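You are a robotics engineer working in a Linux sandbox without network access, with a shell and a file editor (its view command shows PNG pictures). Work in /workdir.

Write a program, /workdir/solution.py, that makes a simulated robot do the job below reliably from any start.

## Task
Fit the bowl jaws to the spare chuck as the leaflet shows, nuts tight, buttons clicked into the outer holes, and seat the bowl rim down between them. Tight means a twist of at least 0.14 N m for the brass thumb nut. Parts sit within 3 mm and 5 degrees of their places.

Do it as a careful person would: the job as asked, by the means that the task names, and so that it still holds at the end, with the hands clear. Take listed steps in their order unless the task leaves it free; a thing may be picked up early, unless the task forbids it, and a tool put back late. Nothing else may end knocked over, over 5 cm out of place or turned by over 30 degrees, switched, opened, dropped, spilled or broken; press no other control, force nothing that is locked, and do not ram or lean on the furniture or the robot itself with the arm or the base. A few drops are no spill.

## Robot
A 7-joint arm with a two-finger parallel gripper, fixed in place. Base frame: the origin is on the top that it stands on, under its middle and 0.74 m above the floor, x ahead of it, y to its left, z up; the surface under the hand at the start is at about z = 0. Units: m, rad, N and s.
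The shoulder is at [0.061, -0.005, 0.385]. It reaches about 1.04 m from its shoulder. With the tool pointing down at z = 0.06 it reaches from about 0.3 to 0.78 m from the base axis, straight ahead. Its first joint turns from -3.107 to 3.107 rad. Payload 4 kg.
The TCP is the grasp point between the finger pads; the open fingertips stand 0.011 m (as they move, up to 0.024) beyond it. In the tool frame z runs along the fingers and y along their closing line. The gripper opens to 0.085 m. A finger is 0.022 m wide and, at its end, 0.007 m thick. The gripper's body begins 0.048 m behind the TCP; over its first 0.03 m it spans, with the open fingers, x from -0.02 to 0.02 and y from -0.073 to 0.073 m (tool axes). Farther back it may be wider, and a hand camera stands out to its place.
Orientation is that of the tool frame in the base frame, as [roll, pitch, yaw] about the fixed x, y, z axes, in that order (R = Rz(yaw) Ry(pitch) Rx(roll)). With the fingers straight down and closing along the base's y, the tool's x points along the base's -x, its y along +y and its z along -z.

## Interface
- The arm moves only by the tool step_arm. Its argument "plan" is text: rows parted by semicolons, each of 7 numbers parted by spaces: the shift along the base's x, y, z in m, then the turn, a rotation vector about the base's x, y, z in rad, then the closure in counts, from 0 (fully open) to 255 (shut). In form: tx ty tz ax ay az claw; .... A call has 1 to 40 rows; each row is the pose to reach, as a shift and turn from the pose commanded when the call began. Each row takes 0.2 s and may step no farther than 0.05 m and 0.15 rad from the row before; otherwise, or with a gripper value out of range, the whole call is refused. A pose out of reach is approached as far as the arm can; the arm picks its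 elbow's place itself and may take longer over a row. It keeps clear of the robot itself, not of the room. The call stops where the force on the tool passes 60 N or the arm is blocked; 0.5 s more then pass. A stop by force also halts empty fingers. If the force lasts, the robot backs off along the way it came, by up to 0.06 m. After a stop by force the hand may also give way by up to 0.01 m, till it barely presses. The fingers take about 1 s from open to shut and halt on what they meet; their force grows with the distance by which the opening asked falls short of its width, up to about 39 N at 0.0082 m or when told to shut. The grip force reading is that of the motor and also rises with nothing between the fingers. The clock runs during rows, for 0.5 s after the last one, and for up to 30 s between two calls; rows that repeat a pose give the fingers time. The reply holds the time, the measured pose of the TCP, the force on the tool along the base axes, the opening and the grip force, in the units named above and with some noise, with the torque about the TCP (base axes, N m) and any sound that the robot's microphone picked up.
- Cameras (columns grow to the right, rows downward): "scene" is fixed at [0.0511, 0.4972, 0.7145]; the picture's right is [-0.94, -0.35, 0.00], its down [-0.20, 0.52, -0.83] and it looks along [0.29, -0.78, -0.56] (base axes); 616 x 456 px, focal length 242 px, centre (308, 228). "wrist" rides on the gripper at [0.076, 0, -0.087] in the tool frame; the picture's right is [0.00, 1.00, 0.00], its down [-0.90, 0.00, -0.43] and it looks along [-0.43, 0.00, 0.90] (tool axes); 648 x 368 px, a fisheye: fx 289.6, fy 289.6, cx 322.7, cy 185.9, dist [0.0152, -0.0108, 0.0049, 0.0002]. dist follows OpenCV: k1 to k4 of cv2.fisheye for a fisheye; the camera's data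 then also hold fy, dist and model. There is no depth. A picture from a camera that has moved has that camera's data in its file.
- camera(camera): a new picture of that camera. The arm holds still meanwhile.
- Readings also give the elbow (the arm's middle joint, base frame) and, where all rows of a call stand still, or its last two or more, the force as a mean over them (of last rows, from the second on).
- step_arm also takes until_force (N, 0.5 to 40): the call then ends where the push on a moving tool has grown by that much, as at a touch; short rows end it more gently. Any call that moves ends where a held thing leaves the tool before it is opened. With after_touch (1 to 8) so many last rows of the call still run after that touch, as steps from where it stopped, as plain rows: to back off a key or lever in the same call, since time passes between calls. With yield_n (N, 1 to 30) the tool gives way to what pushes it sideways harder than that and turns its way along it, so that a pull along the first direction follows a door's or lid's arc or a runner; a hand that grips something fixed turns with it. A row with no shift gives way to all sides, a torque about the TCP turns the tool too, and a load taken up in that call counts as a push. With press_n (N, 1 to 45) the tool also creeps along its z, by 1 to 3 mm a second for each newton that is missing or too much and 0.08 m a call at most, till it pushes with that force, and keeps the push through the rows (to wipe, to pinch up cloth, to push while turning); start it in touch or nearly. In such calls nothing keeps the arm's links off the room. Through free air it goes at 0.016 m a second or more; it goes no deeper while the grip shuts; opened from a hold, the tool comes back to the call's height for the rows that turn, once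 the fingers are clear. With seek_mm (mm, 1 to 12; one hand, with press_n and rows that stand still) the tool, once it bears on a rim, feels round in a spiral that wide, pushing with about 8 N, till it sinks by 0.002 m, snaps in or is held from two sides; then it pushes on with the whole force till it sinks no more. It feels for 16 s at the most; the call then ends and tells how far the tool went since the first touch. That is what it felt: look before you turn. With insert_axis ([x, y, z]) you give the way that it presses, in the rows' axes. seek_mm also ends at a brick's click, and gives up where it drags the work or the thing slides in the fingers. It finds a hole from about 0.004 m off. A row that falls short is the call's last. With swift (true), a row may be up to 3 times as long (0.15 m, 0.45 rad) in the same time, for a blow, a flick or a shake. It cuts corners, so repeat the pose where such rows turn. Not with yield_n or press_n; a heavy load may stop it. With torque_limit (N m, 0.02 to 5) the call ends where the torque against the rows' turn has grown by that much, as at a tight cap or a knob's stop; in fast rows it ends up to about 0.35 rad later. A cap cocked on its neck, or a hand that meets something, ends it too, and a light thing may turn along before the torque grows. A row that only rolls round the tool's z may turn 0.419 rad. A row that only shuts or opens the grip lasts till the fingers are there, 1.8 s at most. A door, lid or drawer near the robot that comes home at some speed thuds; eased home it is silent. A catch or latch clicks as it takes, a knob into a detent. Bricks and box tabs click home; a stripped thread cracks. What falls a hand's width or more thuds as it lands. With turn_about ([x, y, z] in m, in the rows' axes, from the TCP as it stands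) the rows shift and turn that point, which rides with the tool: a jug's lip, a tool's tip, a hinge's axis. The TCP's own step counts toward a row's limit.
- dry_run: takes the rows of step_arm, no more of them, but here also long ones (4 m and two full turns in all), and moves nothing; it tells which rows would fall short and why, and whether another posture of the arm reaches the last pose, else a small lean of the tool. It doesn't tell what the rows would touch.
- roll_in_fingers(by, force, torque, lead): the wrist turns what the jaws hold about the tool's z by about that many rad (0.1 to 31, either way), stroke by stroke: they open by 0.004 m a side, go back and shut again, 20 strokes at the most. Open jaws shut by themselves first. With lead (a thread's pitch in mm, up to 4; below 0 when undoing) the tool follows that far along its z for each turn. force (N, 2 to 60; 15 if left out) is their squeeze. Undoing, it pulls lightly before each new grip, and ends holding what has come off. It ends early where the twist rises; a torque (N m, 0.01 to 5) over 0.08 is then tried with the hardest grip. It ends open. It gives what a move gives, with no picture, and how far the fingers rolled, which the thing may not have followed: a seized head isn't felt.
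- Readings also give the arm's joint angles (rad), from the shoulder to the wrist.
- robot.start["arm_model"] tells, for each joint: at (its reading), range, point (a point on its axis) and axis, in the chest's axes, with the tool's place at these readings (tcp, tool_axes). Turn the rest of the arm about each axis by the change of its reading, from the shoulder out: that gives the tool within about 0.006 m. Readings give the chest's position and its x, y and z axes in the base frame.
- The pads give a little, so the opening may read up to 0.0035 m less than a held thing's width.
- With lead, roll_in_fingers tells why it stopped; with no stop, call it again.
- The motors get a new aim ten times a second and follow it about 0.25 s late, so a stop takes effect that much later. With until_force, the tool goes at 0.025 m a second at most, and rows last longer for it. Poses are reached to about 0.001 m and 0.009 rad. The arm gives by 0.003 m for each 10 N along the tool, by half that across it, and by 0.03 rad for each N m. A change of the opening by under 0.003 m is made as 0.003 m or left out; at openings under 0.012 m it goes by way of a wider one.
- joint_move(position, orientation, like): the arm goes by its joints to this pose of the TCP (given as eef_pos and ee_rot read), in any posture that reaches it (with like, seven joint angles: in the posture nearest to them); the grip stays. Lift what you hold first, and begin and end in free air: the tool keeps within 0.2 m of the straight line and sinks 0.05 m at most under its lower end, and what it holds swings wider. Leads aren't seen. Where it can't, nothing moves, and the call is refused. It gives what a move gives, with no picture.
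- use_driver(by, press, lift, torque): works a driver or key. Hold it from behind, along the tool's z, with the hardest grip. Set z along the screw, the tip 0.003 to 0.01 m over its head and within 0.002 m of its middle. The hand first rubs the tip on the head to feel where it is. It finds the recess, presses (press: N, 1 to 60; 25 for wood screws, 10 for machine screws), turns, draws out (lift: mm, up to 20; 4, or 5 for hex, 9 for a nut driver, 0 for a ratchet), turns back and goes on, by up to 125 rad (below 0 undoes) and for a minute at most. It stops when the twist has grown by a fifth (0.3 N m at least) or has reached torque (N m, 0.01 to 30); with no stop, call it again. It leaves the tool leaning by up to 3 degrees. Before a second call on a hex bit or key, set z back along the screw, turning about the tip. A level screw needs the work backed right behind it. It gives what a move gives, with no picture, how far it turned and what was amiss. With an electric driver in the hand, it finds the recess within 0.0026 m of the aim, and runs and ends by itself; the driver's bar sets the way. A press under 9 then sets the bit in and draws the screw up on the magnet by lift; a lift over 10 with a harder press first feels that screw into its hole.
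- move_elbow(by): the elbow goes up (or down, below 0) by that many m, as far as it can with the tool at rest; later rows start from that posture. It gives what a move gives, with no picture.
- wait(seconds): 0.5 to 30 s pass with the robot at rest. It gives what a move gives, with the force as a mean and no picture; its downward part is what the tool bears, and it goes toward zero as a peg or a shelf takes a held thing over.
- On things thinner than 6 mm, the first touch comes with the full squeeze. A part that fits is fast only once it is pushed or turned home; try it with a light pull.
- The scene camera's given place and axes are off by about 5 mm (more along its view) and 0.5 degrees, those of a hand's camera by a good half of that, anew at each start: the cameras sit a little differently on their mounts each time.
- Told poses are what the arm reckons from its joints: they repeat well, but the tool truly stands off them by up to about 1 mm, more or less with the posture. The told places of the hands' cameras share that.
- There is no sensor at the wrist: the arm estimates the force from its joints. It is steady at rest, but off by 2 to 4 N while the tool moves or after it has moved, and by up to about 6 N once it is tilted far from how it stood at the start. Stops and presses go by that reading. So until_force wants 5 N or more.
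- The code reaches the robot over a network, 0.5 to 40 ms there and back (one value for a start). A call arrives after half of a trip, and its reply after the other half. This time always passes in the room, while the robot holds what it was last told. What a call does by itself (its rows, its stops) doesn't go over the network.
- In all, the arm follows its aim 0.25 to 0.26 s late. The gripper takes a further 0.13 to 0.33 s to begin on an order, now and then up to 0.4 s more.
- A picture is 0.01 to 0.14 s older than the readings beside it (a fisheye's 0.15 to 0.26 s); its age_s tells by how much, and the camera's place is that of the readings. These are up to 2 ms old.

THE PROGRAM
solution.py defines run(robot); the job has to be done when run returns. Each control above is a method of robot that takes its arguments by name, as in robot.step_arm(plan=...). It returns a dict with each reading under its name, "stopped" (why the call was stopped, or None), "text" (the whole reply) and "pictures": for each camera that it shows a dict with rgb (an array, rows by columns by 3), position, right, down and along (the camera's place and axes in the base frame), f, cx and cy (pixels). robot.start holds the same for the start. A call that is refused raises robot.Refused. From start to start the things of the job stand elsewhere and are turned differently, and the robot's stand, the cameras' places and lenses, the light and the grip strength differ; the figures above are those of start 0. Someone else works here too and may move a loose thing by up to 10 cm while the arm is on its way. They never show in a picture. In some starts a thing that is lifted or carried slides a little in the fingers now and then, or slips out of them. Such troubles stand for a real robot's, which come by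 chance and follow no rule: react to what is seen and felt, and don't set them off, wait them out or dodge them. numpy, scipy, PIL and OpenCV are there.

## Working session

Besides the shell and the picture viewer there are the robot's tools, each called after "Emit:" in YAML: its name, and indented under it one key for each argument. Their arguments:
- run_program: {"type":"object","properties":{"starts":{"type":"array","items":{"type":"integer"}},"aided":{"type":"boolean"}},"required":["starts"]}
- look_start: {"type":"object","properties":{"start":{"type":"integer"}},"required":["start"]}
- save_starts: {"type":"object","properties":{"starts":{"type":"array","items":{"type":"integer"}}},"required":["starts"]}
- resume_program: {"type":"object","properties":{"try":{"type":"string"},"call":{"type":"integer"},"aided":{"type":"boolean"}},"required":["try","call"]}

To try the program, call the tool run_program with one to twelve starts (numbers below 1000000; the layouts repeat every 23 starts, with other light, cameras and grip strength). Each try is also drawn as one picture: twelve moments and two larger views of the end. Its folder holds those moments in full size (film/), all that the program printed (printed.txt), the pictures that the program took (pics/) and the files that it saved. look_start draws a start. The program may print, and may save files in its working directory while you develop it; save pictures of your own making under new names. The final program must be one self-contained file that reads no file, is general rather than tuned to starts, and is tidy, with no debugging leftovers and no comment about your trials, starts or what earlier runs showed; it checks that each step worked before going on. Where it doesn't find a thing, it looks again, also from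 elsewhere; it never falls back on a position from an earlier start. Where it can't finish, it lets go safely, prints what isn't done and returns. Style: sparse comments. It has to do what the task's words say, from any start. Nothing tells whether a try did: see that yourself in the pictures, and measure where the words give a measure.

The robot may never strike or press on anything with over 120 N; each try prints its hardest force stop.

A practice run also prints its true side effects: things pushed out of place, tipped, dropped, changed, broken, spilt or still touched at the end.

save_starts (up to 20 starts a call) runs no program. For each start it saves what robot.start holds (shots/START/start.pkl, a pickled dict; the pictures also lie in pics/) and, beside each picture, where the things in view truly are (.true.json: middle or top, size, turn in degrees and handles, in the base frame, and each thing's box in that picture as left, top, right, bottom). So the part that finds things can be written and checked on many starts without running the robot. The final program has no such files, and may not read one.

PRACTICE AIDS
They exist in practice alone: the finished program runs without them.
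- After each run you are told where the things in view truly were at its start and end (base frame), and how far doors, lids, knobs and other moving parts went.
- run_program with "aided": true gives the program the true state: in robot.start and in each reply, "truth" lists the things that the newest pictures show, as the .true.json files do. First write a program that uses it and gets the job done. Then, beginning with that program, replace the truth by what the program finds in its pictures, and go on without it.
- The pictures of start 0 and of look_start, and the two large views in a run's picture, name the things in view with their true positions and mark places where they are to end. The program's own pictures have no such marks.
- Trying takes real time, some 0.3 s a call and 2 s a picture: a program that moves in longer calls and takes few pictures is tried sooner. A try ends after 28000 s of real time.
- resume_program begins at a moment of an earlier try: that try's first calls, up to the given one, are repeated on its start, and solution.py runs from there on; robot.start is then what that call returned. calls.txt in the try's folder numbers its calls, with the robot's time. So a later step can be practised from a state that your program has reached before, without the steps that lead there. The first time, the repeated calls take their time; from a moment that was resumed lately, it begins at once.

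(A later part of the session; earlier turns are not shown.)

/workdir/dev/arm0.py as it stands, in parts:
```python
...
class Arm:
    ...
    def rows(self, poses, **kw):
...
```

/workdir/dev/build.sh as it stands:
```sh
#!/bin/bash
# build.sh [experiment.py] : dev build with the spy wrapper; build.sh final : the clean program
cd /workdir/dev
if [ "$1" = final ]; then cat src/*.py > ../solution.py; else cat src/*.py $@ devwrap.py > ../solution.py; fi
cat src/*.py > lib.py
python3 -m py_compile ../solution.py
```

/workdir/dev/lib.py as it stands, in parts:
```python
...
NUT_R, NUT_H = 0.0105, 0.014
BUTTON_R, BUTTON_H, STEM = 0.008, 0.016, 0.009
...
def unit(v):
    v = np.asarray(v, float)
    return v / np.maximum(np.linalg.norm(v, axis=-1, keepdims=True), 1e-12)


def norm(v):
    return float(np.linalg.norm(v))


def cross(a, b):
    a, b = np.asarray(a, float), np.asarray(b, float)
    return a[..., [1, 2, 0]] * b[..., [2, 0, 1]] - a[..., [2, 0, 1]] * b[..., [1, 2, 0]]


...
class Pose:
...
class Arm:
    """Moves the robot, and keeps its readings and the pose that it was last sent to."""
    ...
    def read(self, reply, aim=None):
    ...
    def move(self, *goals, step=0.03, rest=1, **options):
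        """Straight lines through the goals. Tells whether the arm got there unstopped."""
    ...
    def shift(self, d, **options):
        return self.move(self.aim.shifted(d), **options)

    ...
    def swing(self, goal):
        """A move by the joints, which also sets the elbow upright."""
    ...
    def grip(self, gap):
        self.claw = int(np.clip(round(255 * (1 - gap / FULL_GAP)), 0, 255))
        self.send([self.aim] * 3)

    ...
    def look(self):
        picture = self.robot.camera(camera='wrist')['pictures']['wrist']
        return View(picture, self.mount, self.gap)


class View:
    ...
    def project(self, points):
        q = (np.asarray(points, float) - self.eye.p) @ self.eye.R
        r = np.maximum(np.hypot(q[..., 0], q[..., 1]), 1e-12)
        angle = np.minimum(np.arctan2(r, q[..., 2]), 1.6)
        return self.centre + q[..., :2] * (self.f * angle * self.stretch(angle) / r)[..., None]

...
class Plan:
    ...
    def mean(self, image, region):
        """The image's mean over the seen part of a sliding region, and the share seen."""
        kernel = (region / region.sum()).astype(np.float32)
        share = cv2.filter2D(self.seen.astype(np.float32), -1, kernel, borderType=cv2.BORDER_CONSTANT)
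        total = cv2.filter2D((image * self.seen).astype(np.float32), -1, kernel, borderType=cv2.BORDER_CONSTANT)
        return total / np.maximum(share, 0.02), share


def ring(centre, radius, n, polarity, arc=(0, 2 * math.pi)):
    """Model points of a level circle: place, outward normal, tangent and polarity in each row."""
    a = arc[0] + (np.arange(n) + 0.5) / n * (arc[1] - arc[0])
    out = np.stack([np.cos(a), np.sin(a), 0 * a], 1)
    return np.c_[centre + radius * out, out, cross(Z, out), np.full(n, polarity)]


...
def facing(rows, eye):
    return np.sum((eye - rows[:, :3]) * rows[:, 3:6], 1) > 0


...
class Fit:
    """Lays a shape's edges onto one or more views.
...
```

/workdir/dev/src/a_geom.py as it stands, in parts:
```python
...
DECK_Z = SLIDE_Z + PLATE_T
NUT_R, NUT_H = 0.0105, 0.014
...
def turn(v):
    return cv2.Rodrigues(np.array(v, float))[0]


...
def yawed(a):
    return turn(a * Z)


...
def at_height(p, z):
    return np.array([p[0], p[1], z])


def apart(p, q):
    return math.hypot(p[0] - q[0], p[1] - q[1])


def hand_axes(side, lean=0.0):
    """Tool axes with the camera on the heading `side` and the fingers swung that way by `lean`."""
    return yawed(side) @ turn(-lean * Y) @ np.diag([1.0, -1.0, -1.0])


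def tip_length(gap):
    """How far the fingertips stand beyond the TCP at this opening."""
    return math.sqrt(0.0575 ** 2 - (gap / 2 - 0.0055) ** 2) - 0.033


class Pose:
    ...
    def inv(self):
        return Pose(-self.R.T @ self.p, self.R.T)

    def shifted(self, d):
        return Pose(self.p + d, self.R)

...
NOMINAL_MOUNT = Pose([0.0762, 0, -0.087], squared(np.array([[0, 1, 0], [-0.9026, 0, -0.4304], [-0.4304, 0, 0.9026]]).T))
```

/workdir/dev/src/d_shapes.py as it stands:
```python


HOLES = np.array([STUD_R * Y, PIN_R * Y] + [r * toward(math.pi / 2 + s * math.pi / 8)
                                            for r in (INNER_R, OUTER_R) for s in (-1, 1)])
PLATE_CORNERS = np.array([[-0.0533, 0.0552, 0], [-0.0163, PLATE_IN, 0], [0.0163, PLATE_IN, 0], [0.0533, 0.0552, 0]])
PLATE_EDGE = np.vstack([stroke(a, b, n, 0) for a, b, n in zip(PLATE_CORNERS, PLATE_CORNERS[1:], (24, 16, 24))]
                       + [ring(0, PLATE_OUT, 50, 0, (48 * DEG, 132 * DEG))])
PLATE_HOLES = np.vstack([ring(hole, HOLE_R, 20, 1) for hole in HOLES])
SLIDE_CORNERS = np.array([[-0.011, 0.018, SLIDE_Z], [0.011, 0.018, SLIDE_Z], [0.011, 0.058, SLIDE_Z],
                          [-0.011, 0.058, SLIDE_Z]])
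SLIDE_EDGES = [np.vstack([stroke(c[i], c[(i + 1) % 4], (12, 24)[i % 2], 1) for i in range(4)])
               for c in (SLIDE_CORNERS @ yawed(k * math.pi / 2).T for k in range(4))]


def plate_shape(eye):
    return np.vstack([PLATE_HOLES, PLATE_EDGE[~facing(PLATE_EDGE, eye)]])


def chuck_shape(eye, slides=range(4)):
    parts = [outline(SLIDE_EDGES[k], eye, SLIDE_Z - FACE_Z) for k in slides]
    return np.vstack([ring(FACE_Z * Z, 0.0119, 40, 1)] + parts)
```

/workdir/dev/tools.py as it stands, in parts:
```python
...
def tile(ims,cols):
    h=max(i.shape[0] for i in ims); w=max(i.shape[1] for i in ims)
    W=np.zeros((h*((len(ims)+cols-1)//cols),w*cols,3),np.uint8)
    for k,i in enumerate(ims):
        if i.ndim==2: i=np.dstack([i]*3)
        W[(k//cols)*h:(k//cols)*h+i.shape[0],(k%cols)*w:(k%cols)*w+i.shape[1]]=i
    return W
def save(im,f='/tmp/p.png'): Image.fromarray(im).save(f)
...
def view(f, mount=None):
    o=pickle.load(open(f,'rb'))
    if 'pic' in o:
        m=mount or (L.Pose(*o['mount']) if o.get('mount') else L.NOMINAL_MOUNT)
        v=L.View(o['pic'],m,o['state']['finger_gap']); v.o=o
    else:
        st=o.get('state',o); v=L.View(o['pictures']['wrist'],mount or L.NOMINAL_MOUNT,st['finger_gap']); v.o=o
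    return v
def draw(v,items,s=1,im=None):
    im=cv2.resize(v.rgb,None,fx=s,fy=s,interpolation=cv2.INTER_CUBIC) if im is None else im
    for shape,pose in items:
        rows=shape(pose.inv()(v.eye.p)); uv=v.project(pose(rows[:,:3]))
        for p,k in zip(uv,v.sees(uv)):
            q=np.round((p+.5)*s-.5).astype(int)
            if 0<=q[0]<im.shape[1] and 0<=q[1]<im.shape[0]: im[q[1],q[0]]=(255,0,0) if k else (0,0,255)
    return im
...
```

```bash
cd /workdir/dev; python3 -c "
from tools import *
fs=sorted(glob.glob('../runs/011_start0/v*.pkl')); print(fs)
vs=[view(f) for f in fs]
save(tile([v.rgb for v in vs],3))
"
```

```text
['../runs/011_start0/v0004_wrist.pkl', '../runs/011_start0/v0006_wrist.pkl', '../runs/011_start0/v0008_wrist.pkl', '../runs/011_start0/v0012_wrist.pkl', '../runs/011_start0/v0014_wrist.pkl', '../runs/011_start0/v0016_wrist.pkl', '../runs/011_start0/v0020_wrist.pkl', '../runs/011_start0/v0022_wrist.pkl', '../runs/011_start0/v0024_wrist.pkl']
```

View /tmp/p.png

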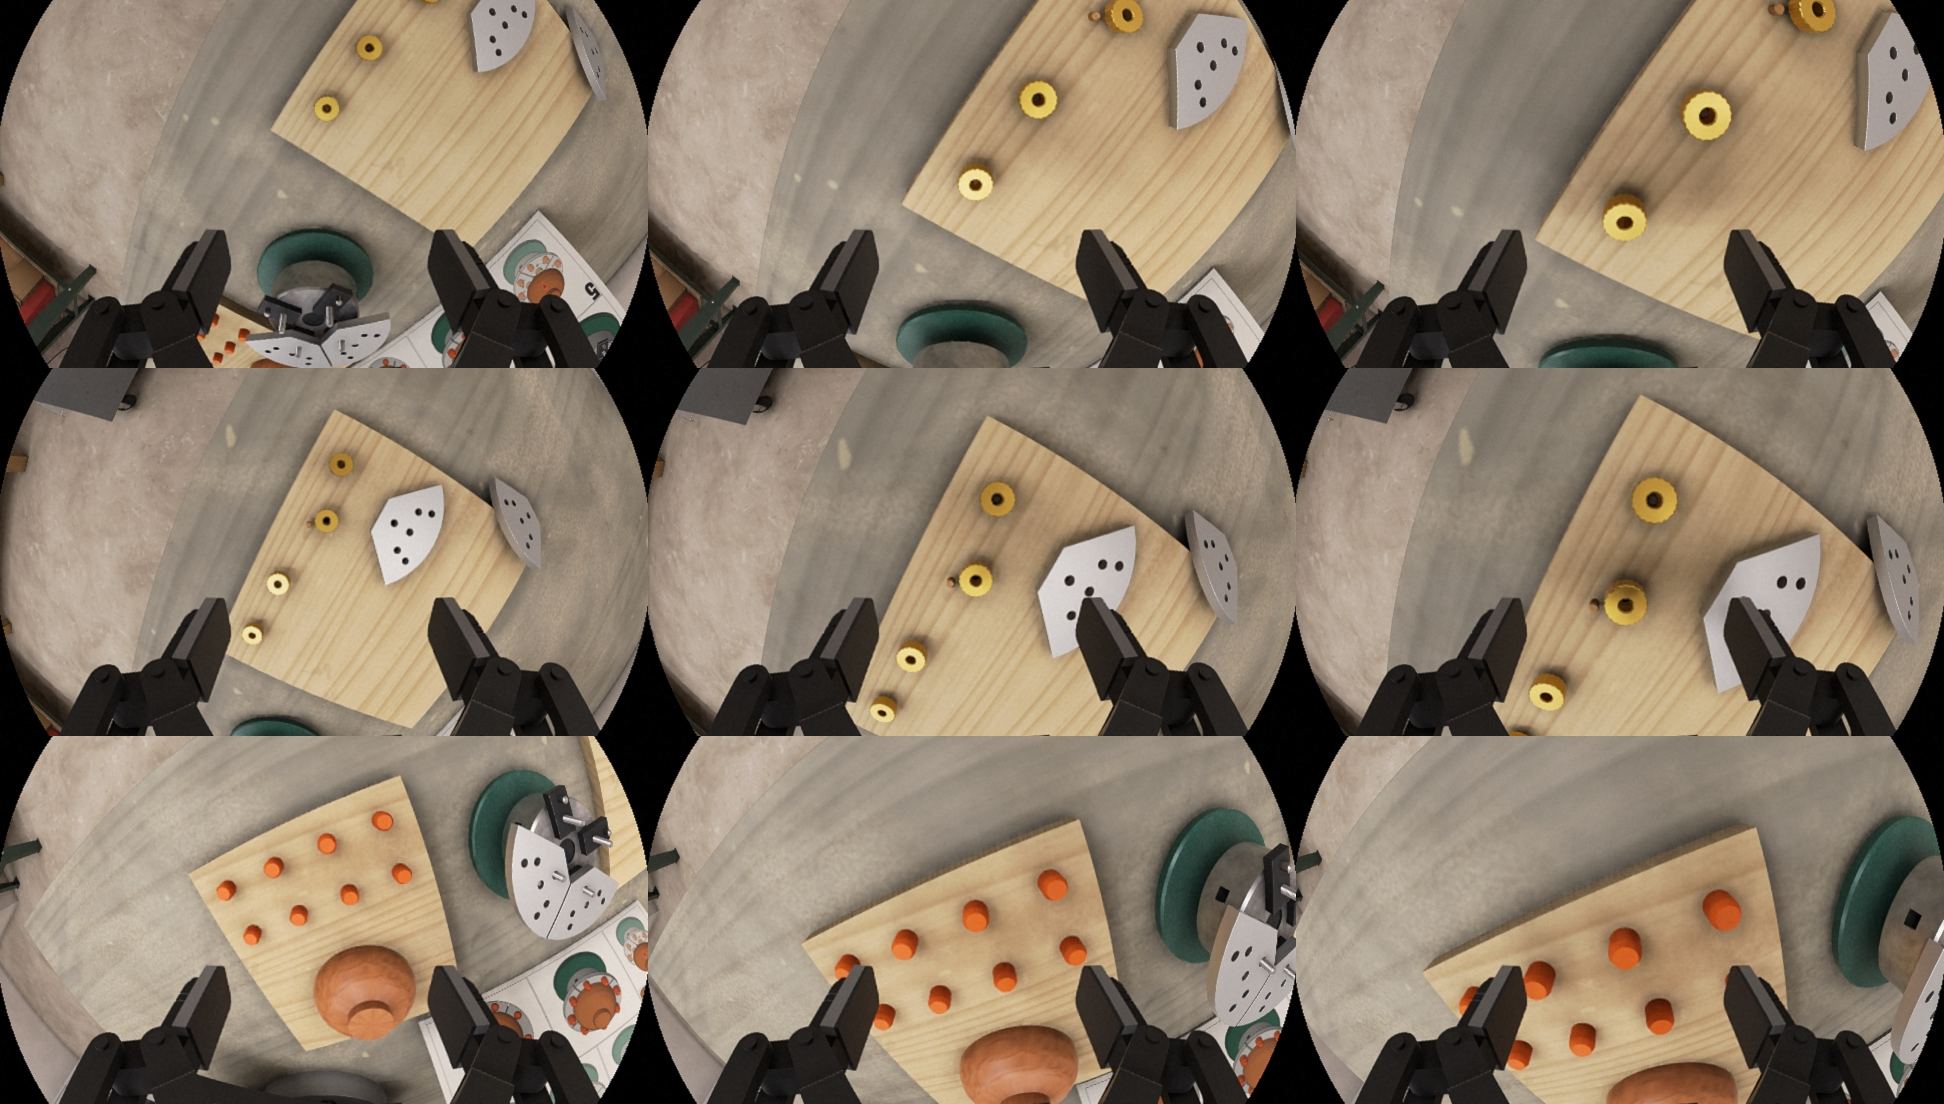

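```bash
cd /workdir/dev; python3 -c "
from tools import *
fs=sorted(glob.glob('../runs/011_start0/v*.pkl'))
vs=[view(f) for f in fs]
def crop(v,p,h=40,s=6):
    u,w=np.round(v.project(np.array(p))).astype(int)
    im=cv2.copyMakeBorder(v.rgb,h,h,h,h,cv2.BORDER_CONSTANT)[w:w+2*h,u:u+2*h]
    return cv2.resize(im,None,fx=s,fy=s,interpolation=cv2.INTER_CUBIC)
ims=[crop(vs[2],[0.696,-0.117,0.03]),crop(vs[2],[0.739,-0.159,0.03]),crop(vs[5],[0.781,-0.218,0.03]),crop(vs[5],[0.824,-0.244,0.03]),
crop(vs[8],[0.422,0.129,0.03]),crop(vs[8],[0.455,0.091,0.03]),crop(vs[8],[0.385,0.096,0.03]),crop(vs[6],[0.285,0.042,0.05],60,4)]
save(tile(ims,4))
for t in vs[6].o['truth']: print(t)
"
```

```text
{'name': 'spare chuck', 'centre': [0.5, -0.064, 0.051], 'size': [0.14, 0.14, 0.102], 'yaw': 139.0, 'tilt': 0, 'foot_top_z': [0.0, 0.102]}
{'name': 'jaw plate', 'centre': [0.751, -0.285, 0.023], 'size': [0.107, 0.059, 0.01], 'yaw': 135.0, 'tilt': 0, 'foot_top_z': [0.018, 0.028]}
{'name': 'jaw plate', 'centre': [0.464, -0.033, 0.085], 'size': [0.107, 0.059, 0.01], 'yaw': 50.0, 'tilt': 0, 'foot_top_z': [0.08, 0.09]}
{'name': 'jaw plate', 'centre': [0.725, -0.415, 0.021], 'size': [0.107, 0.059, 0.01], 'yaw': 12.0, 'tilt': 29, 'foot_top_z': [-0.011, 0.052]}
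{'name': 'jaw plate', 'centre': [0.47, -0.1, 0.085], 'size': [0.107, 0.059, 0.01], 'yaw': 140.0, 'tilt': 0, 'foot_top_z': [0.08, 0.09]}
{'name': 'turned bowl', 'centre': [0.285, 0.042, 0.046], 'size': [0.112, 0.112, 0.056], 'yaw': 131.0, 'tilt': 0, 'foot_top_z': [0.018, 0.074]}
{'name': 'rubber button', 'centre': [0.455, 0.091, 0.022], 'size': [0.016, 0.016, 0.025], 'yaw': 131.0, 'tilt': 0, 'foot_top_z': [0.009, 0.034]}
{'name': 'rubber button', 'centre': [0.422, 0.129, 0.022], 'size': [0.016, 0.016, 0.025], 'yaw': 131.0, 'tilt': 0, 'foot_top_z': [0.009, 0.034]}
{'name': 'rubber button', 'centre': [0.389, 0.166, 0.022], 'size': [0.016, 0.016, 0.025], 'yaw': 131.0, 'tilt': 0, 'foot_top_z': [0.009, 0.034]}
{'name': 'rubber button', 'centre': [0.357, 0.204, 0.022], 'size': [0.016, 0.016, 0.025], 'yaw': 131.0, 'tilt': 0, 'foot_top_z': [0.009, 0.034]}
{'name': 'rubber button', 'centre': [0.417, 0.058, 0.022], 'size': [0.016, 0.016, 0.025], 'yaw': 131.0, 'tilt': 0, 'foot_top_z': [0.009, 0.034]}
{'name': 'rubber button', 'centre': [0.385, 0.096, 0.022], 'size': [0.016, 0.016, 0.025], 'yaw': 131.0, 'tilt': 0, 'foot_top_z': [0.009, 0.034]}
{'name': 'brass thumb nut', 'centre': [0.696, -0.117, 0.025], 'size': [0.021, 0.021, 0.014], 'yaw': 135.0, 'tilt': 0, 'foot_top_z': [0.018, 0.032]}
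{'name': 'rubber button', 'centre': [0.352, 0.134, 0.022], 'size': [0.016, 0.016, 0.025], 'yaw': 131.0, 'tilt': 0, 'foot_top_z': [0.009, 0.034]}
{'name': 'rubber button', 'centre': [0.319, 0.171, 0.022], 'size': [0.016, 0.016, 0.025], 'yaw': 131.0, 'tilt': 0, 'foot_top_z': [0.009, 0.034]}
{'name': 'button board', 'centre': [0.33, 0.082, 0.009], 'size': [0.21, 0.26, 0.018], 'yaw': 131.0, 'tilt': 0, 'foot_top_z': [0.0, 0.018]}
```

View /tmp/p.png

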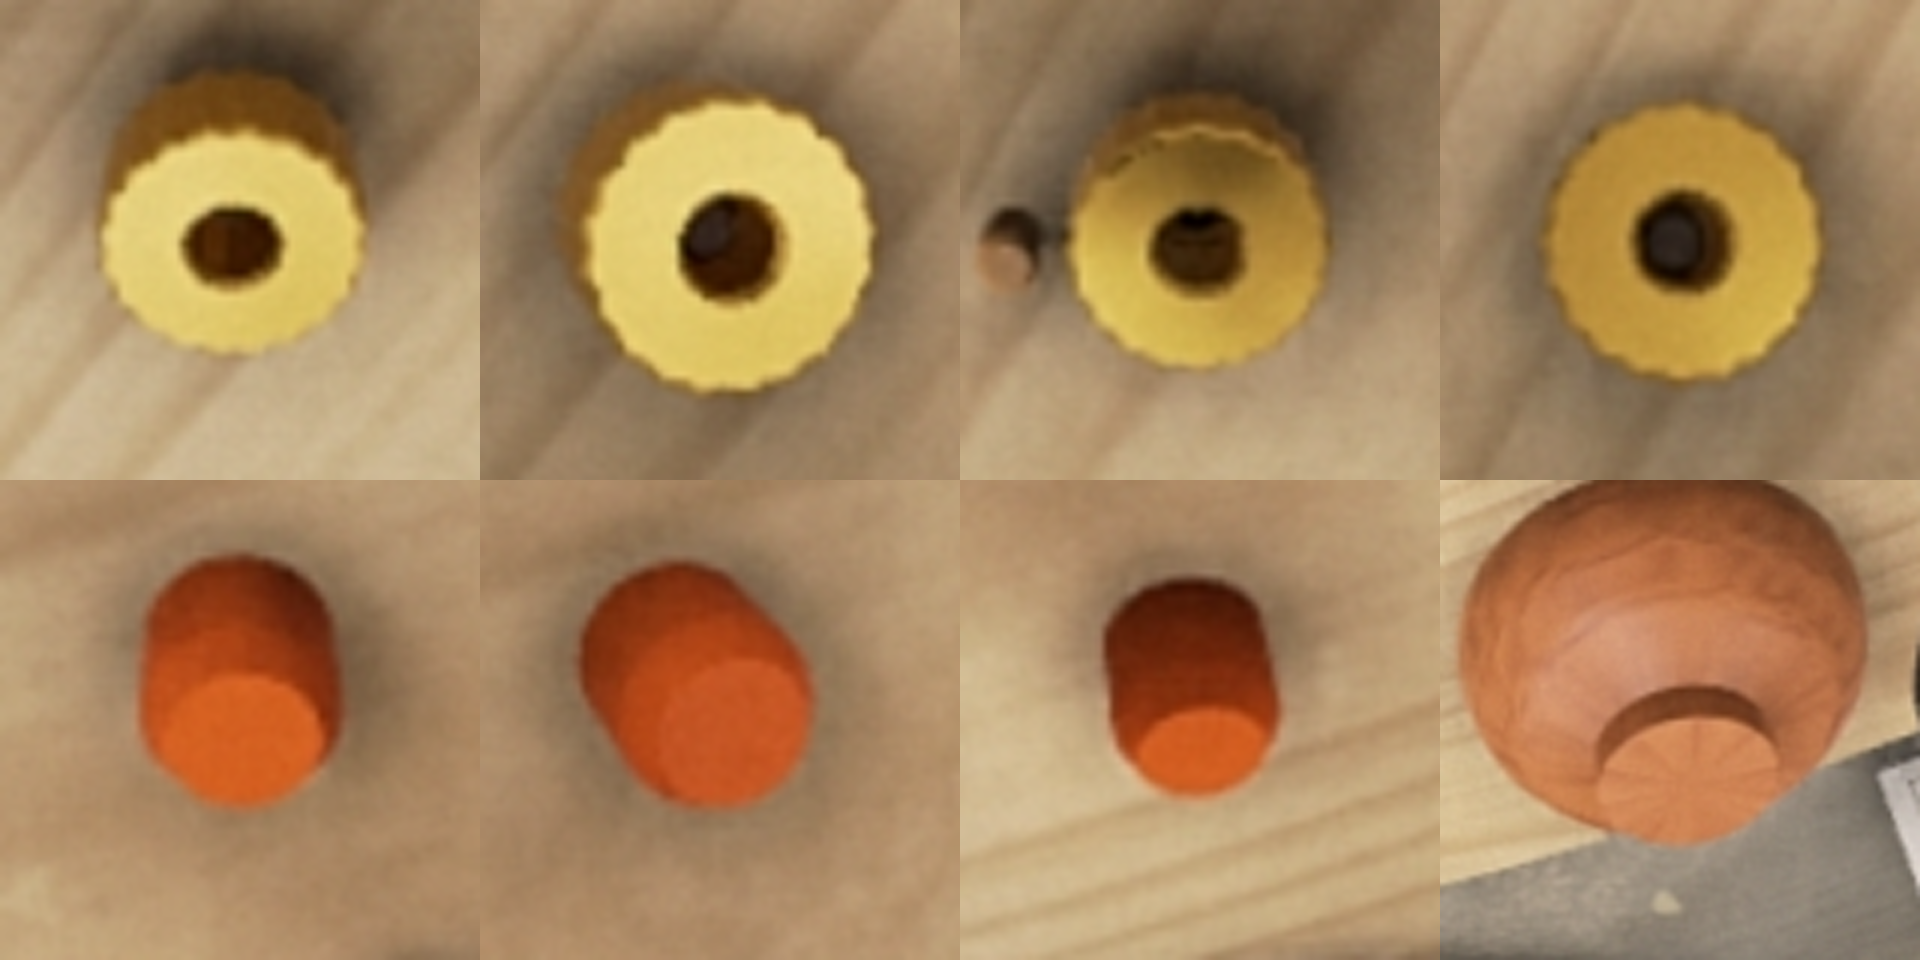

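```bash
cd /workdir/dev; cat >> src/d_shapes.py <<'EOF'


def turned_outline(profile, eye, n):
    """The silhouette of a convex turned body with these (radius, height) rings."""
    points = np.vstack([ring(z * Z, r, 48, 0)[:, :3] for r, z in profile])
    ahead = unit(points.mean(0) - eye)
    u = unit(cross(ahead, X + 0.3 * Y))
    flat = (points - eye) @ np.c_[u, cross(ahead, u)] / ((points - eye) @ ahead)[:, None]
    hull = cv2.convexHull(flat.astype(np.float32), returnPoints=False)[:, 0]
    hull = np.r_[hull, hull[0]]
    run = np.r_[0, np.cumsum(np.linalg.norm(np.diff(flat[hull], axis=0), axis=1))]
    at = np.arange(n) / n * run[-1]
    places = np.stack([np.interp(at, run, points[hull, k]) for k in range(3)], 1)
    along = unit(np.roll(places, -1, 0) - np.roll(places, 1, 0))
    outward = unit(cross(along, places - eye))
    outward *= np.sign(np.sum(outward * (places - points.mean(0)), 1))[:, None]
    return np.c_[places, outward, along, np.zeros(n)]


def near_half(rows, eye):
    return rows[facing(rows, eye)]


def nut_shape(eye):
    rim = ring(0, 0.0103, 36, 0)
    return np.vstack([ring(0, BORE_R, 28, 1), near_half(rim, eye), turned_outline([(0.0103, 0), (0.0103, -NUT_H)], eye, 44)])


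def button_shape(eye):
    profile = [(CROWN_R, 0), (BUTTON_R, -CROWN_H), (BUTTON_R, -BUTTON_H)]
    return np.vstack([near_half(ring(0, CROWN_R, 30, 0), eye), turned_outline(profile, eye, 60)])
EOF
sed -i 's/^NUT_R, NUT_H = .*/NUT_R, NUT_H, BORE_R = 0.0105, 0.014, 0.0038/; s/^BUTTON_R, BUTTON_H, STEM = .*/BUTTON_R, BUTTON_H, STEM, CROWN_R, CROWN_H = 0.008, 0.016, 0.009, 0.0062, 0.004/' src/a_geom.py
cat src/*.py > lib.py
python3 -c "
from tools import *
fs=sorted(glob.glob('../runs/011_start0/v*.pkl'))
vs=[view(f) for f in fs]
def crop(v,p,items,h=40,s=6):
    u,w=np.round(v.project(np.array(p))).astype(int)
    im=draw(v,items,s)
    im=cv2.copyMakeBorder(im,h*s,h*s,h*s,h*s,cv2.BORDER_CONSTANT)[w*s:(w+2*h)*s,u*s:(u+2*h)*s]
    return im
ims=[]
for k,p,sh in ((2,[0.696,-0.117,0.032],L.nut_shape),(2,[0.739,-0.159,0.032],L.nut_shape),(5,[0.781,-0.218,0.032],L.nut_shape),(5,[0.824,-0.244,0.032],L.nut_shape),(8,[0.422,0.129,0.034],L.button_shape),(8,[0.455,0.091,0.034],L.button_shape),(8,[0.385,0.096,0.034],L.button_shape),(8,[0.417,0.058,0.034],L.button_shape)):
    f=L.Fit([vs[k]],sh,L.Pose(p),[0.005,0.005,0,0,0,0])
    g=L.Fit([vs[k]],sh,L.Pose(p),[0.005,0.005,0.005,0,0,0])
    g2=L.Fit(vs[k-1:k+1],sh,L.Pose(p),[0.005,0.005,0.005,0,0,0])
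    print(f.match,f.count,f.pose.p,g.match,g.pose.p,g2.match,g2.pose.p)
    ims.append(crop(vs[k],p,[(sh,f.pose)]))
save(tile(ims,4))
for b in (0.0034,0.0036,0.0038,0.004):
  for r in (0.0058,0.006,0.0062,0.0064):
    L.BORE_R=b; L.CROWN_R=r
    print(b,r,[round(L.Fit([vs[k]],sh,L.Pose(p),[0.005,0.005,0,0,0,0]).match,2) for k,p,sh in ((2,[0.696,-0.117,0.032],L.nut_shape),(2,[0.739,-0.159,0.032],L.nut_shape),(5,[0.781,-0.218,0.032],L.nut_shape),(5,[0.824,-0.244,0.032],L.nut_shape),(8,[0.422,0.129,0.034],L.button_shape),(8,[0.455,0.091,0.034],L.button_shape),(8,[0.385,0.096,0.034],L.button_shape))])
"
```

```text
0.4431818181818182 88 [ 0.6968 -0.1166  0.032 ] 0.625 [ 0.6935 -0.1158  0.0267] 0.5568181818181818 [ 0.695  -0.116   0.0288]
0.4827586206896552 87 [ 0.7393 -0.1589  0.032 ] 0.7011494252873564 [ 0.738  -0.1602  0.0275] 0.6781609195402298 [ 0.7384 -0.1598  0.0282]
0.5057471264367817 87 [ 0.7815 -0.2175  0.032 ] 0.625 [ 0.7797 -0.2172  0.0271] 0.7142857142857143 [ 0.7795 -0.2171  0.0267]
0.4634146341463415 82 [ 0.8244 -0.2436  0.032 ] 0.7317073170731707 [ 0.824  -0.2446  0.0254] 0.7804878048780488 [ 0.8239 -0.2445  0.0247]
0.8918918918918919 74 [0.4227 0.1294 0.034 ] 0.8918918918918919 [0.4229 0.1295 0.0344] 0.9054054054054054 [0.4229 0.1296 0.0345]
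1.0 74 [0.4556 0.0916 0.034 ] 0.972972972972973 [0.4557 0.0917 0.0341] 0.9527027027027027 [0.4558 0.0921 0.0348]
0.9733333333333334 75 [0.385  0.0965 0.034 ] 0.9733333333333334 [0.3851 0.0966 0.0341] 0.9733333333333334 [0.3851 0.0966 0.0342]
0.0 0 [0.417 0.058 0.034] 0.0 [0.417 0.058 0.034] 1.0 [0.4187 0.0599 0.0359]
0.0034 0.0058 [0.43, 0.44, 0.46, 0.35, 0.92, 0.89, 1.0]
0.0034 0.006 [0.43, 0.44, 0.46, 0.35, 0.96, 0.96, 1.0]
0.0034 0.0062 [0.43, 0.44, 0.46, 0.35, 0.89, 1.0, 0.97]
0.0034 0.0064 [0.43, 0.44, 0.46, 0.35, 0.8, 0.78, 0.8]
0.0036 0.0058 [0.44, 0.4, 0.53, 0.38, 0.92, 0.89, 1.0]
0.0036 0.006 [0.44, 0.4, 0.53, 0.38, 0.96, 0.96, 1.0]
0.0036 0.0062 [0.44, 0.4, 0.53, 0.38, 0.89, 1.0, 0.97]
0.0036 0.0064 [0.44, 0.4, 0.53, 0.38, 0.8, 0.78, 0.8]
0.0038 0.0058 [0.44, 0.48, 0.51, 0.46, 0.92, 0.89, 1.0]
0.0038 0.006 [0.44, 0.48, 0.51, 0.46, 0.96, 0.96, 1.0]
0.0038 0.0062 [0.44, 0.48, 0.51, 0.46, 0.89, 1.0, 0.97]
0.0038 0.0064 [0.44, 0.48, 0.51, 0.46, 0.8, 0.78, 0.8]
0.004 0.0058 [0.45, 0.45, 0.51, 0.41, 0.92, 0.89, 1.0]
0.004 0.006 [0.45, 0.45, 0.51, 0.41, 0.96, 0.96, 1.0]
0.004 0.0062 [0.45, 0.45, 0.51, 0.41, 0.89, 1.0, 0.97]
0.004 0.0064 [0.45, 0.45, 0.51, 0.41, 0.8, 0.78, 0.8]
```

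View /tmp/p.png

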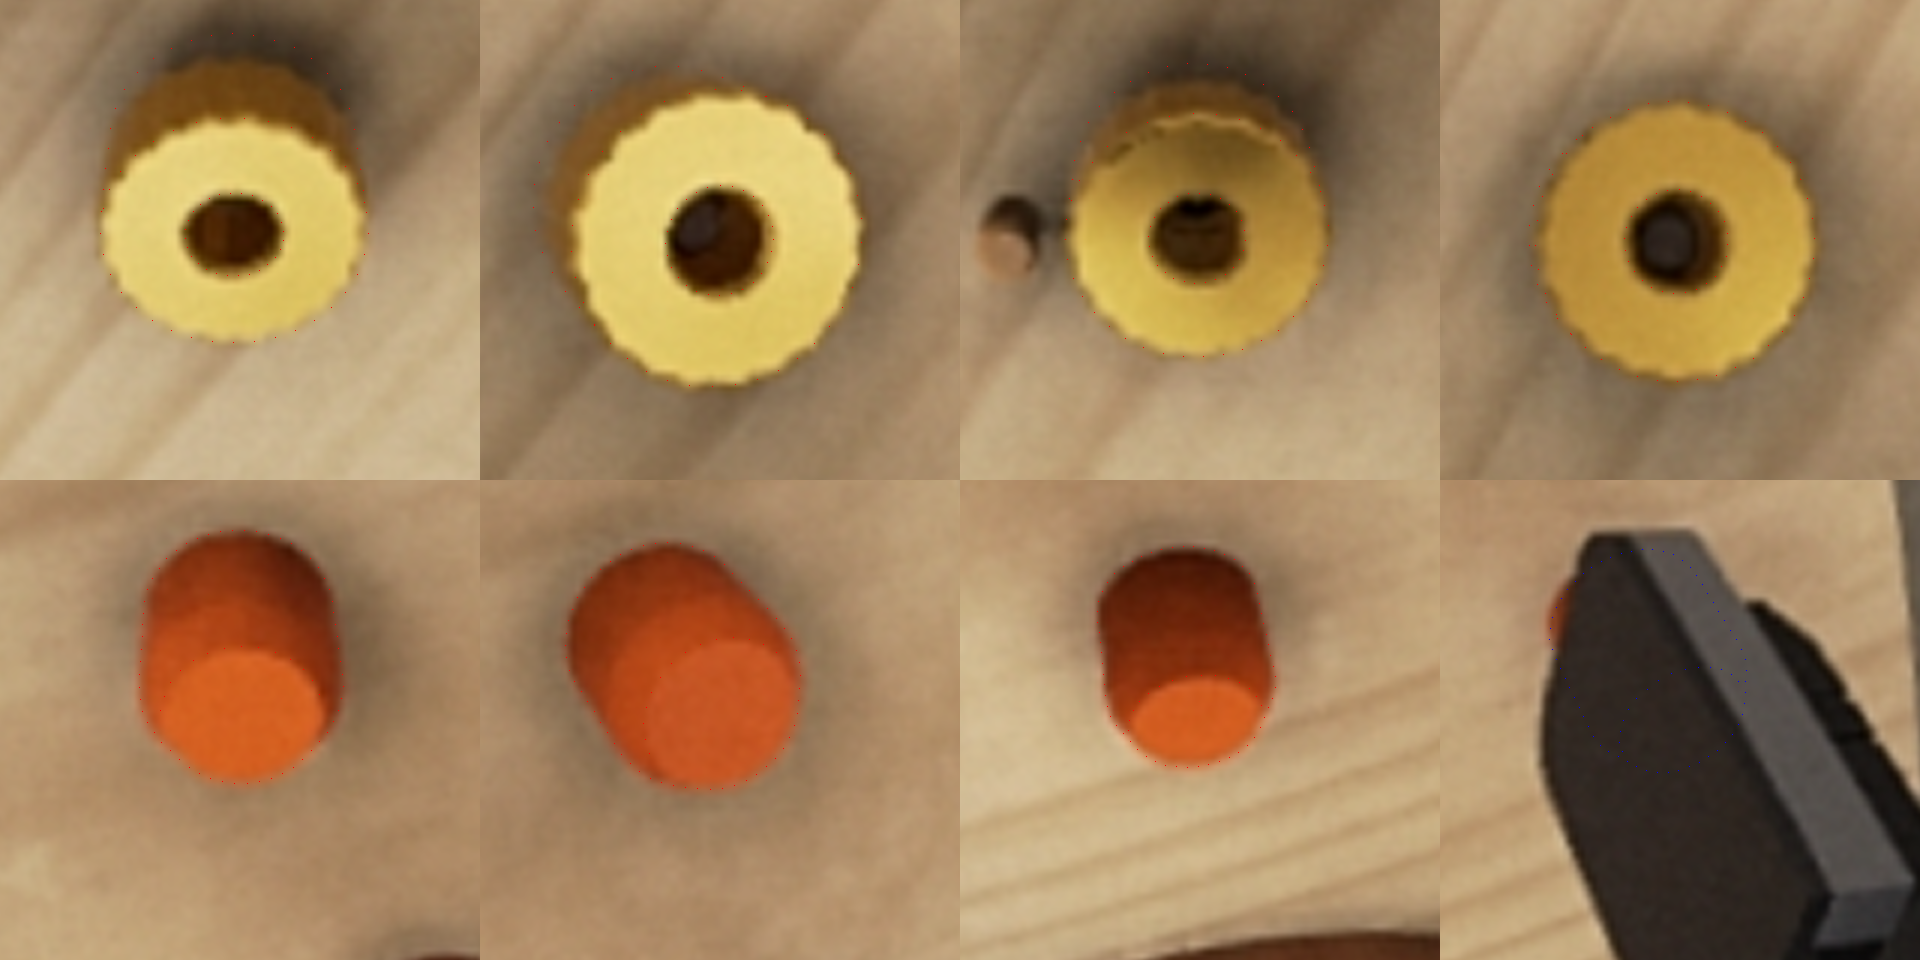

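```bash
cd /workdir/dev; python3 -c "
from tools import *
fs=sorted(glob.glob('../runs/011_start0/v*.pkl'))
vs=[view(f) for f in fs]
cases=((2,[0.696,-0.117,0.032]),(2,[0.739,-0.159,0.032]),(5,[0.781,-0.218,0.032]),(5,[0.824,-0.244,0.032]),(5,[0.739,-0.159,0.032]),(2,[0.781,-0.218,0.032]),(1,[0.696,-0.117,0.032]))
res=[]
for R in (0.0096,0.0098,0.010):
 for H in (0.008,0.010,0.012,0.014):
  for b in (0.0034,0.0036,0.0038):
    sh=lambda eye: np.vstack([L.ring(0,b,28,1),L.near_half(L.ring(0,R,36,0),eye),L.turned_outline([(R,0),(R,-H)],eye,44)])
    fits=[L.Fit([vs[k]],sh,L.Pose(p),[0.005,0.005,0,0,0,0]) for k,p in cases]
    res.append((np.mean([f.match for f in fits]),R,H,b,[round(f.match,2) for f in fits], fits[0].pose.p,fits[2].pose.p))
for r in sorted(res,key=lambda r:-r[0])[:10]: print(r)
v=vs[6]
for R in (0.021,0.0215,0.022,0.0225,0.023,0.0235,0.024):
    f=L.Fit([v],lambda e:L.ring(0,R,60,0),L.Pose([0.285,0.042,0.074]),[0.005,0.005,0,0,0,0]); print(R,f.match,f.pose.p)
im=draw(v,[(lambda e:L.ring(0,0.022,90,0),L.Pose([0.285,0.042,0.074])),(lambda e:L.ring(0,0.022,90,0),L.Pose([0.285,0.042,0.064])),(lambda e:L.ring(0,0.056,190,0),L.Pose([0.285,0.042,0.018]))],8)
im=cv2.dilate(((im==[255,0,0]).all(2)).astype(np.uint8),np.ones((3,3)))[...,None]*np.array([0,0,255],np.uint8) | im
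save(im[190*8:320*8,295*8:435*8])
"
```

```text
(np.float64(0.8623528568683596), 0.0098, 0.01, 0.0038, [0.88, 0.85, 0.86, 0.91, 0.89, 0.76, 0.89], array([ 0.6968, -0.1165,  0.032 ]), array([ 0.7814, -0.2175,  0.032 ]))
(np.float64(0.8171322020510745), 0.01, 0.01, 0.0038, [0.82, 0.82, 0.8, 0.73, 0.9, 0.74, 0.91], array([ 0.6967, -0.1165,  0.032 ]), array([ 0.7814, -0.2175,  0.032 ]))
(np.float64(0.8119234449287085), 0.0098, 0.012, 0.0038, [0.81, 0.91, 0.88, 0.9, 0.76, 0.59, 0.84], array([ 0.6968, -0.1164,  0.032 ]), array([ 0.7813, -0.2175,  0.032 ]))
(np.float64(0.7971445992417728), 0.0096, 0.01, 0.0038, [0.82, 0.68, 0.73, 0.87, 0.9, 0.72, 0.88], array([ 0.6969, -0.1165,  0.032 ]), array([ 0.7812, -0.2175,  0.032 ]))
(np.float64(0.7809490918892645), 0.0098, 0.014, 0.0038, [0.76, 0.84, 0.78, 0.9, 0.78, 0.59, 0.82], array([ 0.6968, -0.1164,  0.032 ]), array([ 0.7813, -0.2175,  0.032 ]))
(np.float64(0.7790844324183641), 0.0096, 0.012, 0.0038, [0.8, 0.74, 0.89, 0.85, 0.74, 0.6, 0.84], array([ 0.6967, -0.1164,  0.032 ]), array([ 0.7812, -0.2175,  0.032 ]))
(np.float64(0.7546786431927377), 0.0096, 0.014, 0.0038, [0.76, 0.72, 0.8, 0.85, 0.76, 0.6, 0.78], array([ 0.6967, -0.1164,  0.032 ]), array([ 0.7812, -0.2175,  0.032 ]))
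(np.float64(0.7484736778146027), 0.0098, 0.01, 0.0036, [0.69, 0.61, 0.68, 0.78, 0.88, 0.71, 0.89], array([ 0.6969, -0.1165,  0.032 ]), array([ 0.7815, -0.2176,  0.032 ]))
(np.float64(0.7473903008751471), 0.0098, 0.008, 0.0038, [0.77, 0.8, 0.74, 0.93, 0.75, 0.44, 0.8], array([ 0.6968, -0.1164,  0.032 ]), array([ 0.7813, -0.2175,  0.032 ]))
(np.float64(0.7433051764576225), 0.01, 0.012, 0.0038, [0.75, 0.82, 0.7, 0.76, 0.76, 0.59, 0.83], array([ 0.6967, -0.1165,  0.032 ]), array([ 0.7814, -0.2175,  0.032 ]))
0.021 0.6 [0.2869 0.0441 0.074 ]
0.0215 0.9333333333333333 [0.2862 0.0438 0.074 ]
0.022 0.8333333333333334 [0.286  0.0436 0.074 ]
0.0225 0.45 [0.2852 0.0438 0.074 ]
0.023 0.4666666666666667 [0.2851 0.0451 0.074 ]
0.0235 0.36666666666666664 [0.2842 0.0437 0.074 ]
0.024 0.35 [0.2836 0.0437 0.074 ]
```

View /tmp/p.png

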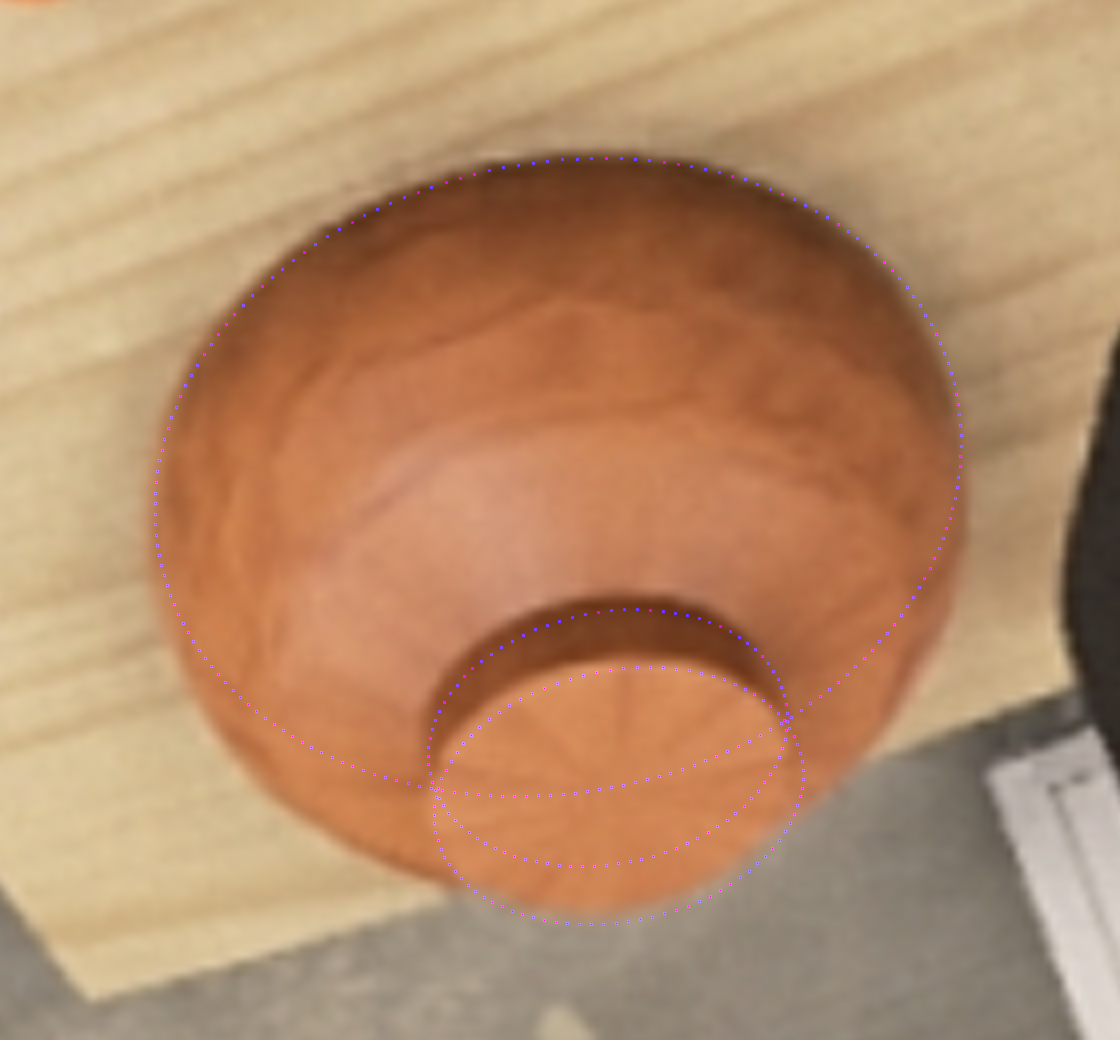

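```bash
cd /workdir/dev; python3 - <<'EOF'
import re
s=open('src/d_shapes.py').read()
s=s.replace("""    rim = ring(0, 0.0103, 36, 0)
    return np.vstack([ring(0, BORE_R, 28, 1), near_half(rim, eye), turned_outline([(0.0103, 0), (0.0103, -NUT_H)], eye, 44)])""","""    head = turned_outline([(NUT_R, 0), (NUT_R, -HEAD_H)], eye, 44)
    return np.vstack([ring(0, BORE_R, 28, 1), near_half(ring(0, NUT_R, 36, 0), eye), head])""")
open('src/d_shapes.py','w').write(s)
s=open('src/a_geom.py').read()
s=s.replace("NUT_R, NUT_H, BORE_R = 0.0105, 0.014, 0.0038","NUT_R, NUT_H, HEAD_H, BORE_R = 0.0098, 0.014, 0.0105, 0.0038").replace("0.0062, 0.004","0.00605, 0.004")
open('src/a_geom.py','w').write(s)
EOF
cat > ex5.py <<'EOF'


def pick(arm, guess, side, shape, tipz, width):
    guess = np.array(guess)
    arm.swing(Pose(guess + 0.12 * Z, hand_axes(side)))
    arm.grip(width + 0.018)
    for h in (0.06, 0.04):
        arm.move(Pose(guess + h * Z, hand_axes(side)), rest=2)
        v = arm.look()
        f = Fit([v], shape, Pose(guess), [0.005, 0.005, 0, 0, 0, 0])
        print('seen', f.match, f.count, f.pose.p)
        guess = f.pose.p
    arm.move(Pose(at_height(guess, tipz + tip_length(width)), hand_axes(side)), step=0.01, rest=2)
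    held = arm.pose.inv() @ f.pose
    arm.grip(0)
    for k in range(2):
        v = arm.look()
        f = Fit([v], shape, v.tool @ held, [0.003, 0.003, 0.003, 0.05, 0.05, 0])
        held = v.tool.inv() @ f.pose
        print('held', f.match, f.count, held.p, f.pose.R[:, 2], arm.gap)
        if k == 0:
            arm.shift(0.02 * Z, step=0.005, rest=2)
    arm.move(Pose(at_height(arm.aim.p, 0.17), arm.aim.R))
    return held


def run(robot):
    arm = Arm(robot)
    arm.mount = Pose([0.0725, -0.0029, -0.0821], NOMINAL_MOUNT.R @ turn([0.0004, 0.0002, -0.0008]))
    chuck = Pose([0.5004, -0.0633, 0], yawed(0.864))
    seats = [chuck @ Pose(DECK_Z * Z, yawed(k * math.pi / 2)) for k in range(4)]
    seat = min(seats, key=lambda s: apart(s(HOLES[0]), [0.4789, -0.0884]))
    arm.shift(0.05 * Z)
    held = pick(arm, [0.696, -0.117, 0.032], -0.2, nut_shape, 0.021, 0.02)
    R = hand_axes(-0.2)
    goal = Pose(seat(HOLES[0]) + NUT_H * Z - R @ held.p, R)
    arm.swing(goal.shifted(0.05 * Z))
    arm.move(goal.shifted(0.017 * Z), step=0.01, rest=2)
    v = arm.look()
    print('miss', v.tool.p - goal.p)
    arm.shift(at_height(goal.p - v.tool.p, 0), rest=2)
    v = arm.look()
    print('miss', v.tool.p - goal.p)
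    arm.shift(-0.012 * Z, step=0.001, until_force=5, rest=0)
    print('down', arm.pose.p - goal.p, arm.stopped, arm.force)
    arm.look()
    for i in range(4):
        arm.read(robot.roll_in_fingers(by=31, lead=1.0, torque=0.2))
        print(arm.pose.p - goal.p, arm.text)
        arm.look()
        if 'twist' in arm.text or arm.stopped:
            break
EOF
./build.sh exlib.py ex5.py
```

```text
(no output)
```

Emit:
resume_program:
  try: "010_start0"
  call: 70
  aided: true

```text
start 0: the program ran to its end; ended at 315 s after 26 calls; force stops 0; side effects: none; picture: runs/012_start0/film.png
truly, at the start (base frame, m): spare chuck middle [0.5, -0.064, 0.051], turned 139.0 degrees; jaw plate middle [0.751, -0.285, 0.023], turned 135.0 degrees; jaw plate middle [0.623, -0.167, 0.023], turned 126.0 degrees; jaw plate middle [0.725, -0.415, 0.021], turned 12.0 degrees; jaw plate middle [0.584, -0.26, 0.023], turned 135.0 degrees; turned bowl middle [0.285, 0.042, 0.046], turned 131.0 degrees; brass thumb nut middle [0.824, -0.244, 0.025], turned 135.0 degrees; rubber button middle [0.455, 0.091, 0.022], turned 131.0 degrees; rubber button middle [0.422, 0.129, 0.022], turned 131.0 degrees; brass thumb nut middle [0.781, -0.218, 0.025], turned -97.0 degrees; rubber button middle [0.389, 0.166, 0.022], turned 131.0 degrees; rubber button middle [0.357, 0.204, 0.022], turned 131.0 degrees; brass thumb nut middle [0.739, -0.159, 0.025], turned 135.0 degrees; rubber button middle [0.417, 0.058, 0.022], turned 131.0 degrees; rubber button middle [0.385, 0.096, 0.022], turned 131.0 degrees; brass thumb nut middle [0.696, -0.117, 0.025], turned 135.0 degrees
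truly, at the end (base frame, m): spare chuck middle [0.5, -0.064, 0.051], turned 139.0 degrees; jaw plate middle [0.751, -0.285, 0.023], turned 135.0 degrees; jaw plate middle [0.464, -0.033, 0.085], turned 50.0 degrees; jaw plate middle [0.47, -0.1, 0.085], turned 140.0 degrees; turned bowl middle [0.285, 0.042, 0.046], turned 131.0 degrees; brass thumb nut middle [0.824, -0.244, 0.025], turned 135.0 degrees; rubber button middle [0.422, 0.129, 0.022], turned 131.0 degrees; brass thumb nut middle [0.781, -0.218, 0.025], turned -97.0 degrees; rubber button middle [0.389, 0.166, 0.022], turned 131.0 degrees; rubber button middle [0.357, 0.204, 0.022], turned 131.0 degrees; brass thumb nut middle [0.739, -0.159, 0.025], turned 135.0 degrees; rubber button middle [0.417, 0.058, 0.022], turned 131.0 degrees; rubber button middle [0.385, 0.096, 0.022], turned 131.0 degrees; brass thumb nut middle [0.479, -0.089, 0.097], turned 127.0 degrees; rubber button middle [0.352, 0.134, 0.022], turned 131.0 degrees; rubber button middle [0.319, 0.171, 0.022], turned 131.0 degrees
[5] seen 0.8863636363636364 88 [ 0.6969 -0.1162  0.032 ]
[7] seen 0.9431818181818182 88 [ 0.6968 -0.1165  0.032 ]
[10] held 0.8787878787878788 66 [-0.0006  0.0001  0.0137] [ 0.0139 -0.0082  0.9999] 0.0208
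[12] held 0.9230769230769231 65 [0.0007 0.     0.0118] [ 0.0045 -0.0059  1.    ] 0.0208
[16] miss [0.0007 0.0007 0.0173]
[18] miss [-0.0004  0.0004  0.0172]
[19] down [ 0.0001 -0.0009  0.0072] stopped in row 12: the force on the tool changed by as much as was asked; the commanded pose now lies on the row's line, as far along as the tool got [ 1.4  0.4 -0.1]
[21] [ 0.0002 -0.0013  0.0056] time_s: 203.0
eef_pos: [0.4785, -0.0895, 0.1214]
ee_rot: [3.129, 0.007, 2.409]
contact_force: [-0.2, 0.6, -0.9]
mean force: [-0.4, 0.56, -0.86]
moment: [0.03, 0.14, -0.05]
finger_gap: 0.0317
grip_force: 0.2
joint angles: [0.38, 0.894, 0.932, 1.955, -1.012, 0.841, -2.745]
elbow: [0.371, 0.1151, 0.644]
chest position: [0.0, 0.0, 0.3847]
chest axes: [[1.0, 0.0, 0.0], [0.0, 1.0, 0.0], [0.0, 0.0, 1.0]]
fingers rolled: 16.232
strokes: 6
[23] [ 0.0003 -0.0008  0.0039] time_s: 275.6
eef_pos: [0.4786, -0.089, 0.1197]
ee_rot: [-3.14, 0.0, 2.402]
contact_force: [-0.2, 1.7, -0.6]
mean force: [-0.21, 1.58, -0.72]
moment: [-0.15, 0.1, -0.01]
finger_gap: 0.0317
grip_force: 0.1
joint angles: [0.384, 0.902, 0.93, 1.944, -0.995, 0.845, -2.775]
elbow: [0.372, 0.1181, 0.642]
chest position: [0.0, 0.0, 0.3847]
chest axes: [[1.0, 0.0, 0.0], [0.0, 1.0, 0.0], [0.0, 0.0, 1.0]]
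fingers rolled: 15.708
strokes: 6
[25] [ 0.0001 -0.0009  0.0055] time_s: 314.9
eef_pos: [0.4784, -0.0891, 0.1213]
ee_rot: [-3.133, 0.009, -2.229]
contact_force: [0.4, 0.5, -2.4]
mean force: [0.41, 0.39, -2.38]
moment: [0.11, 0.19, -0.06]
finger_gap: 0.0317
grip_force: 0.1
joint angles: [0.155, 0.756, 0.546, 1.95, -0.675, 0.613, -1.391]
elbow: [0.349, 0.039, 0.6891]
chest position: [0.0, 0.0, 0.3847]
chest axes: [[1.0, 0.0, 0.0], [0.0, 1.0, 0.0], [0.0, 0.0, 1.0]]
fingers rolled: 5.603
strokes: 4
stopped: the twist at the wrist rose to the torque asked for
```

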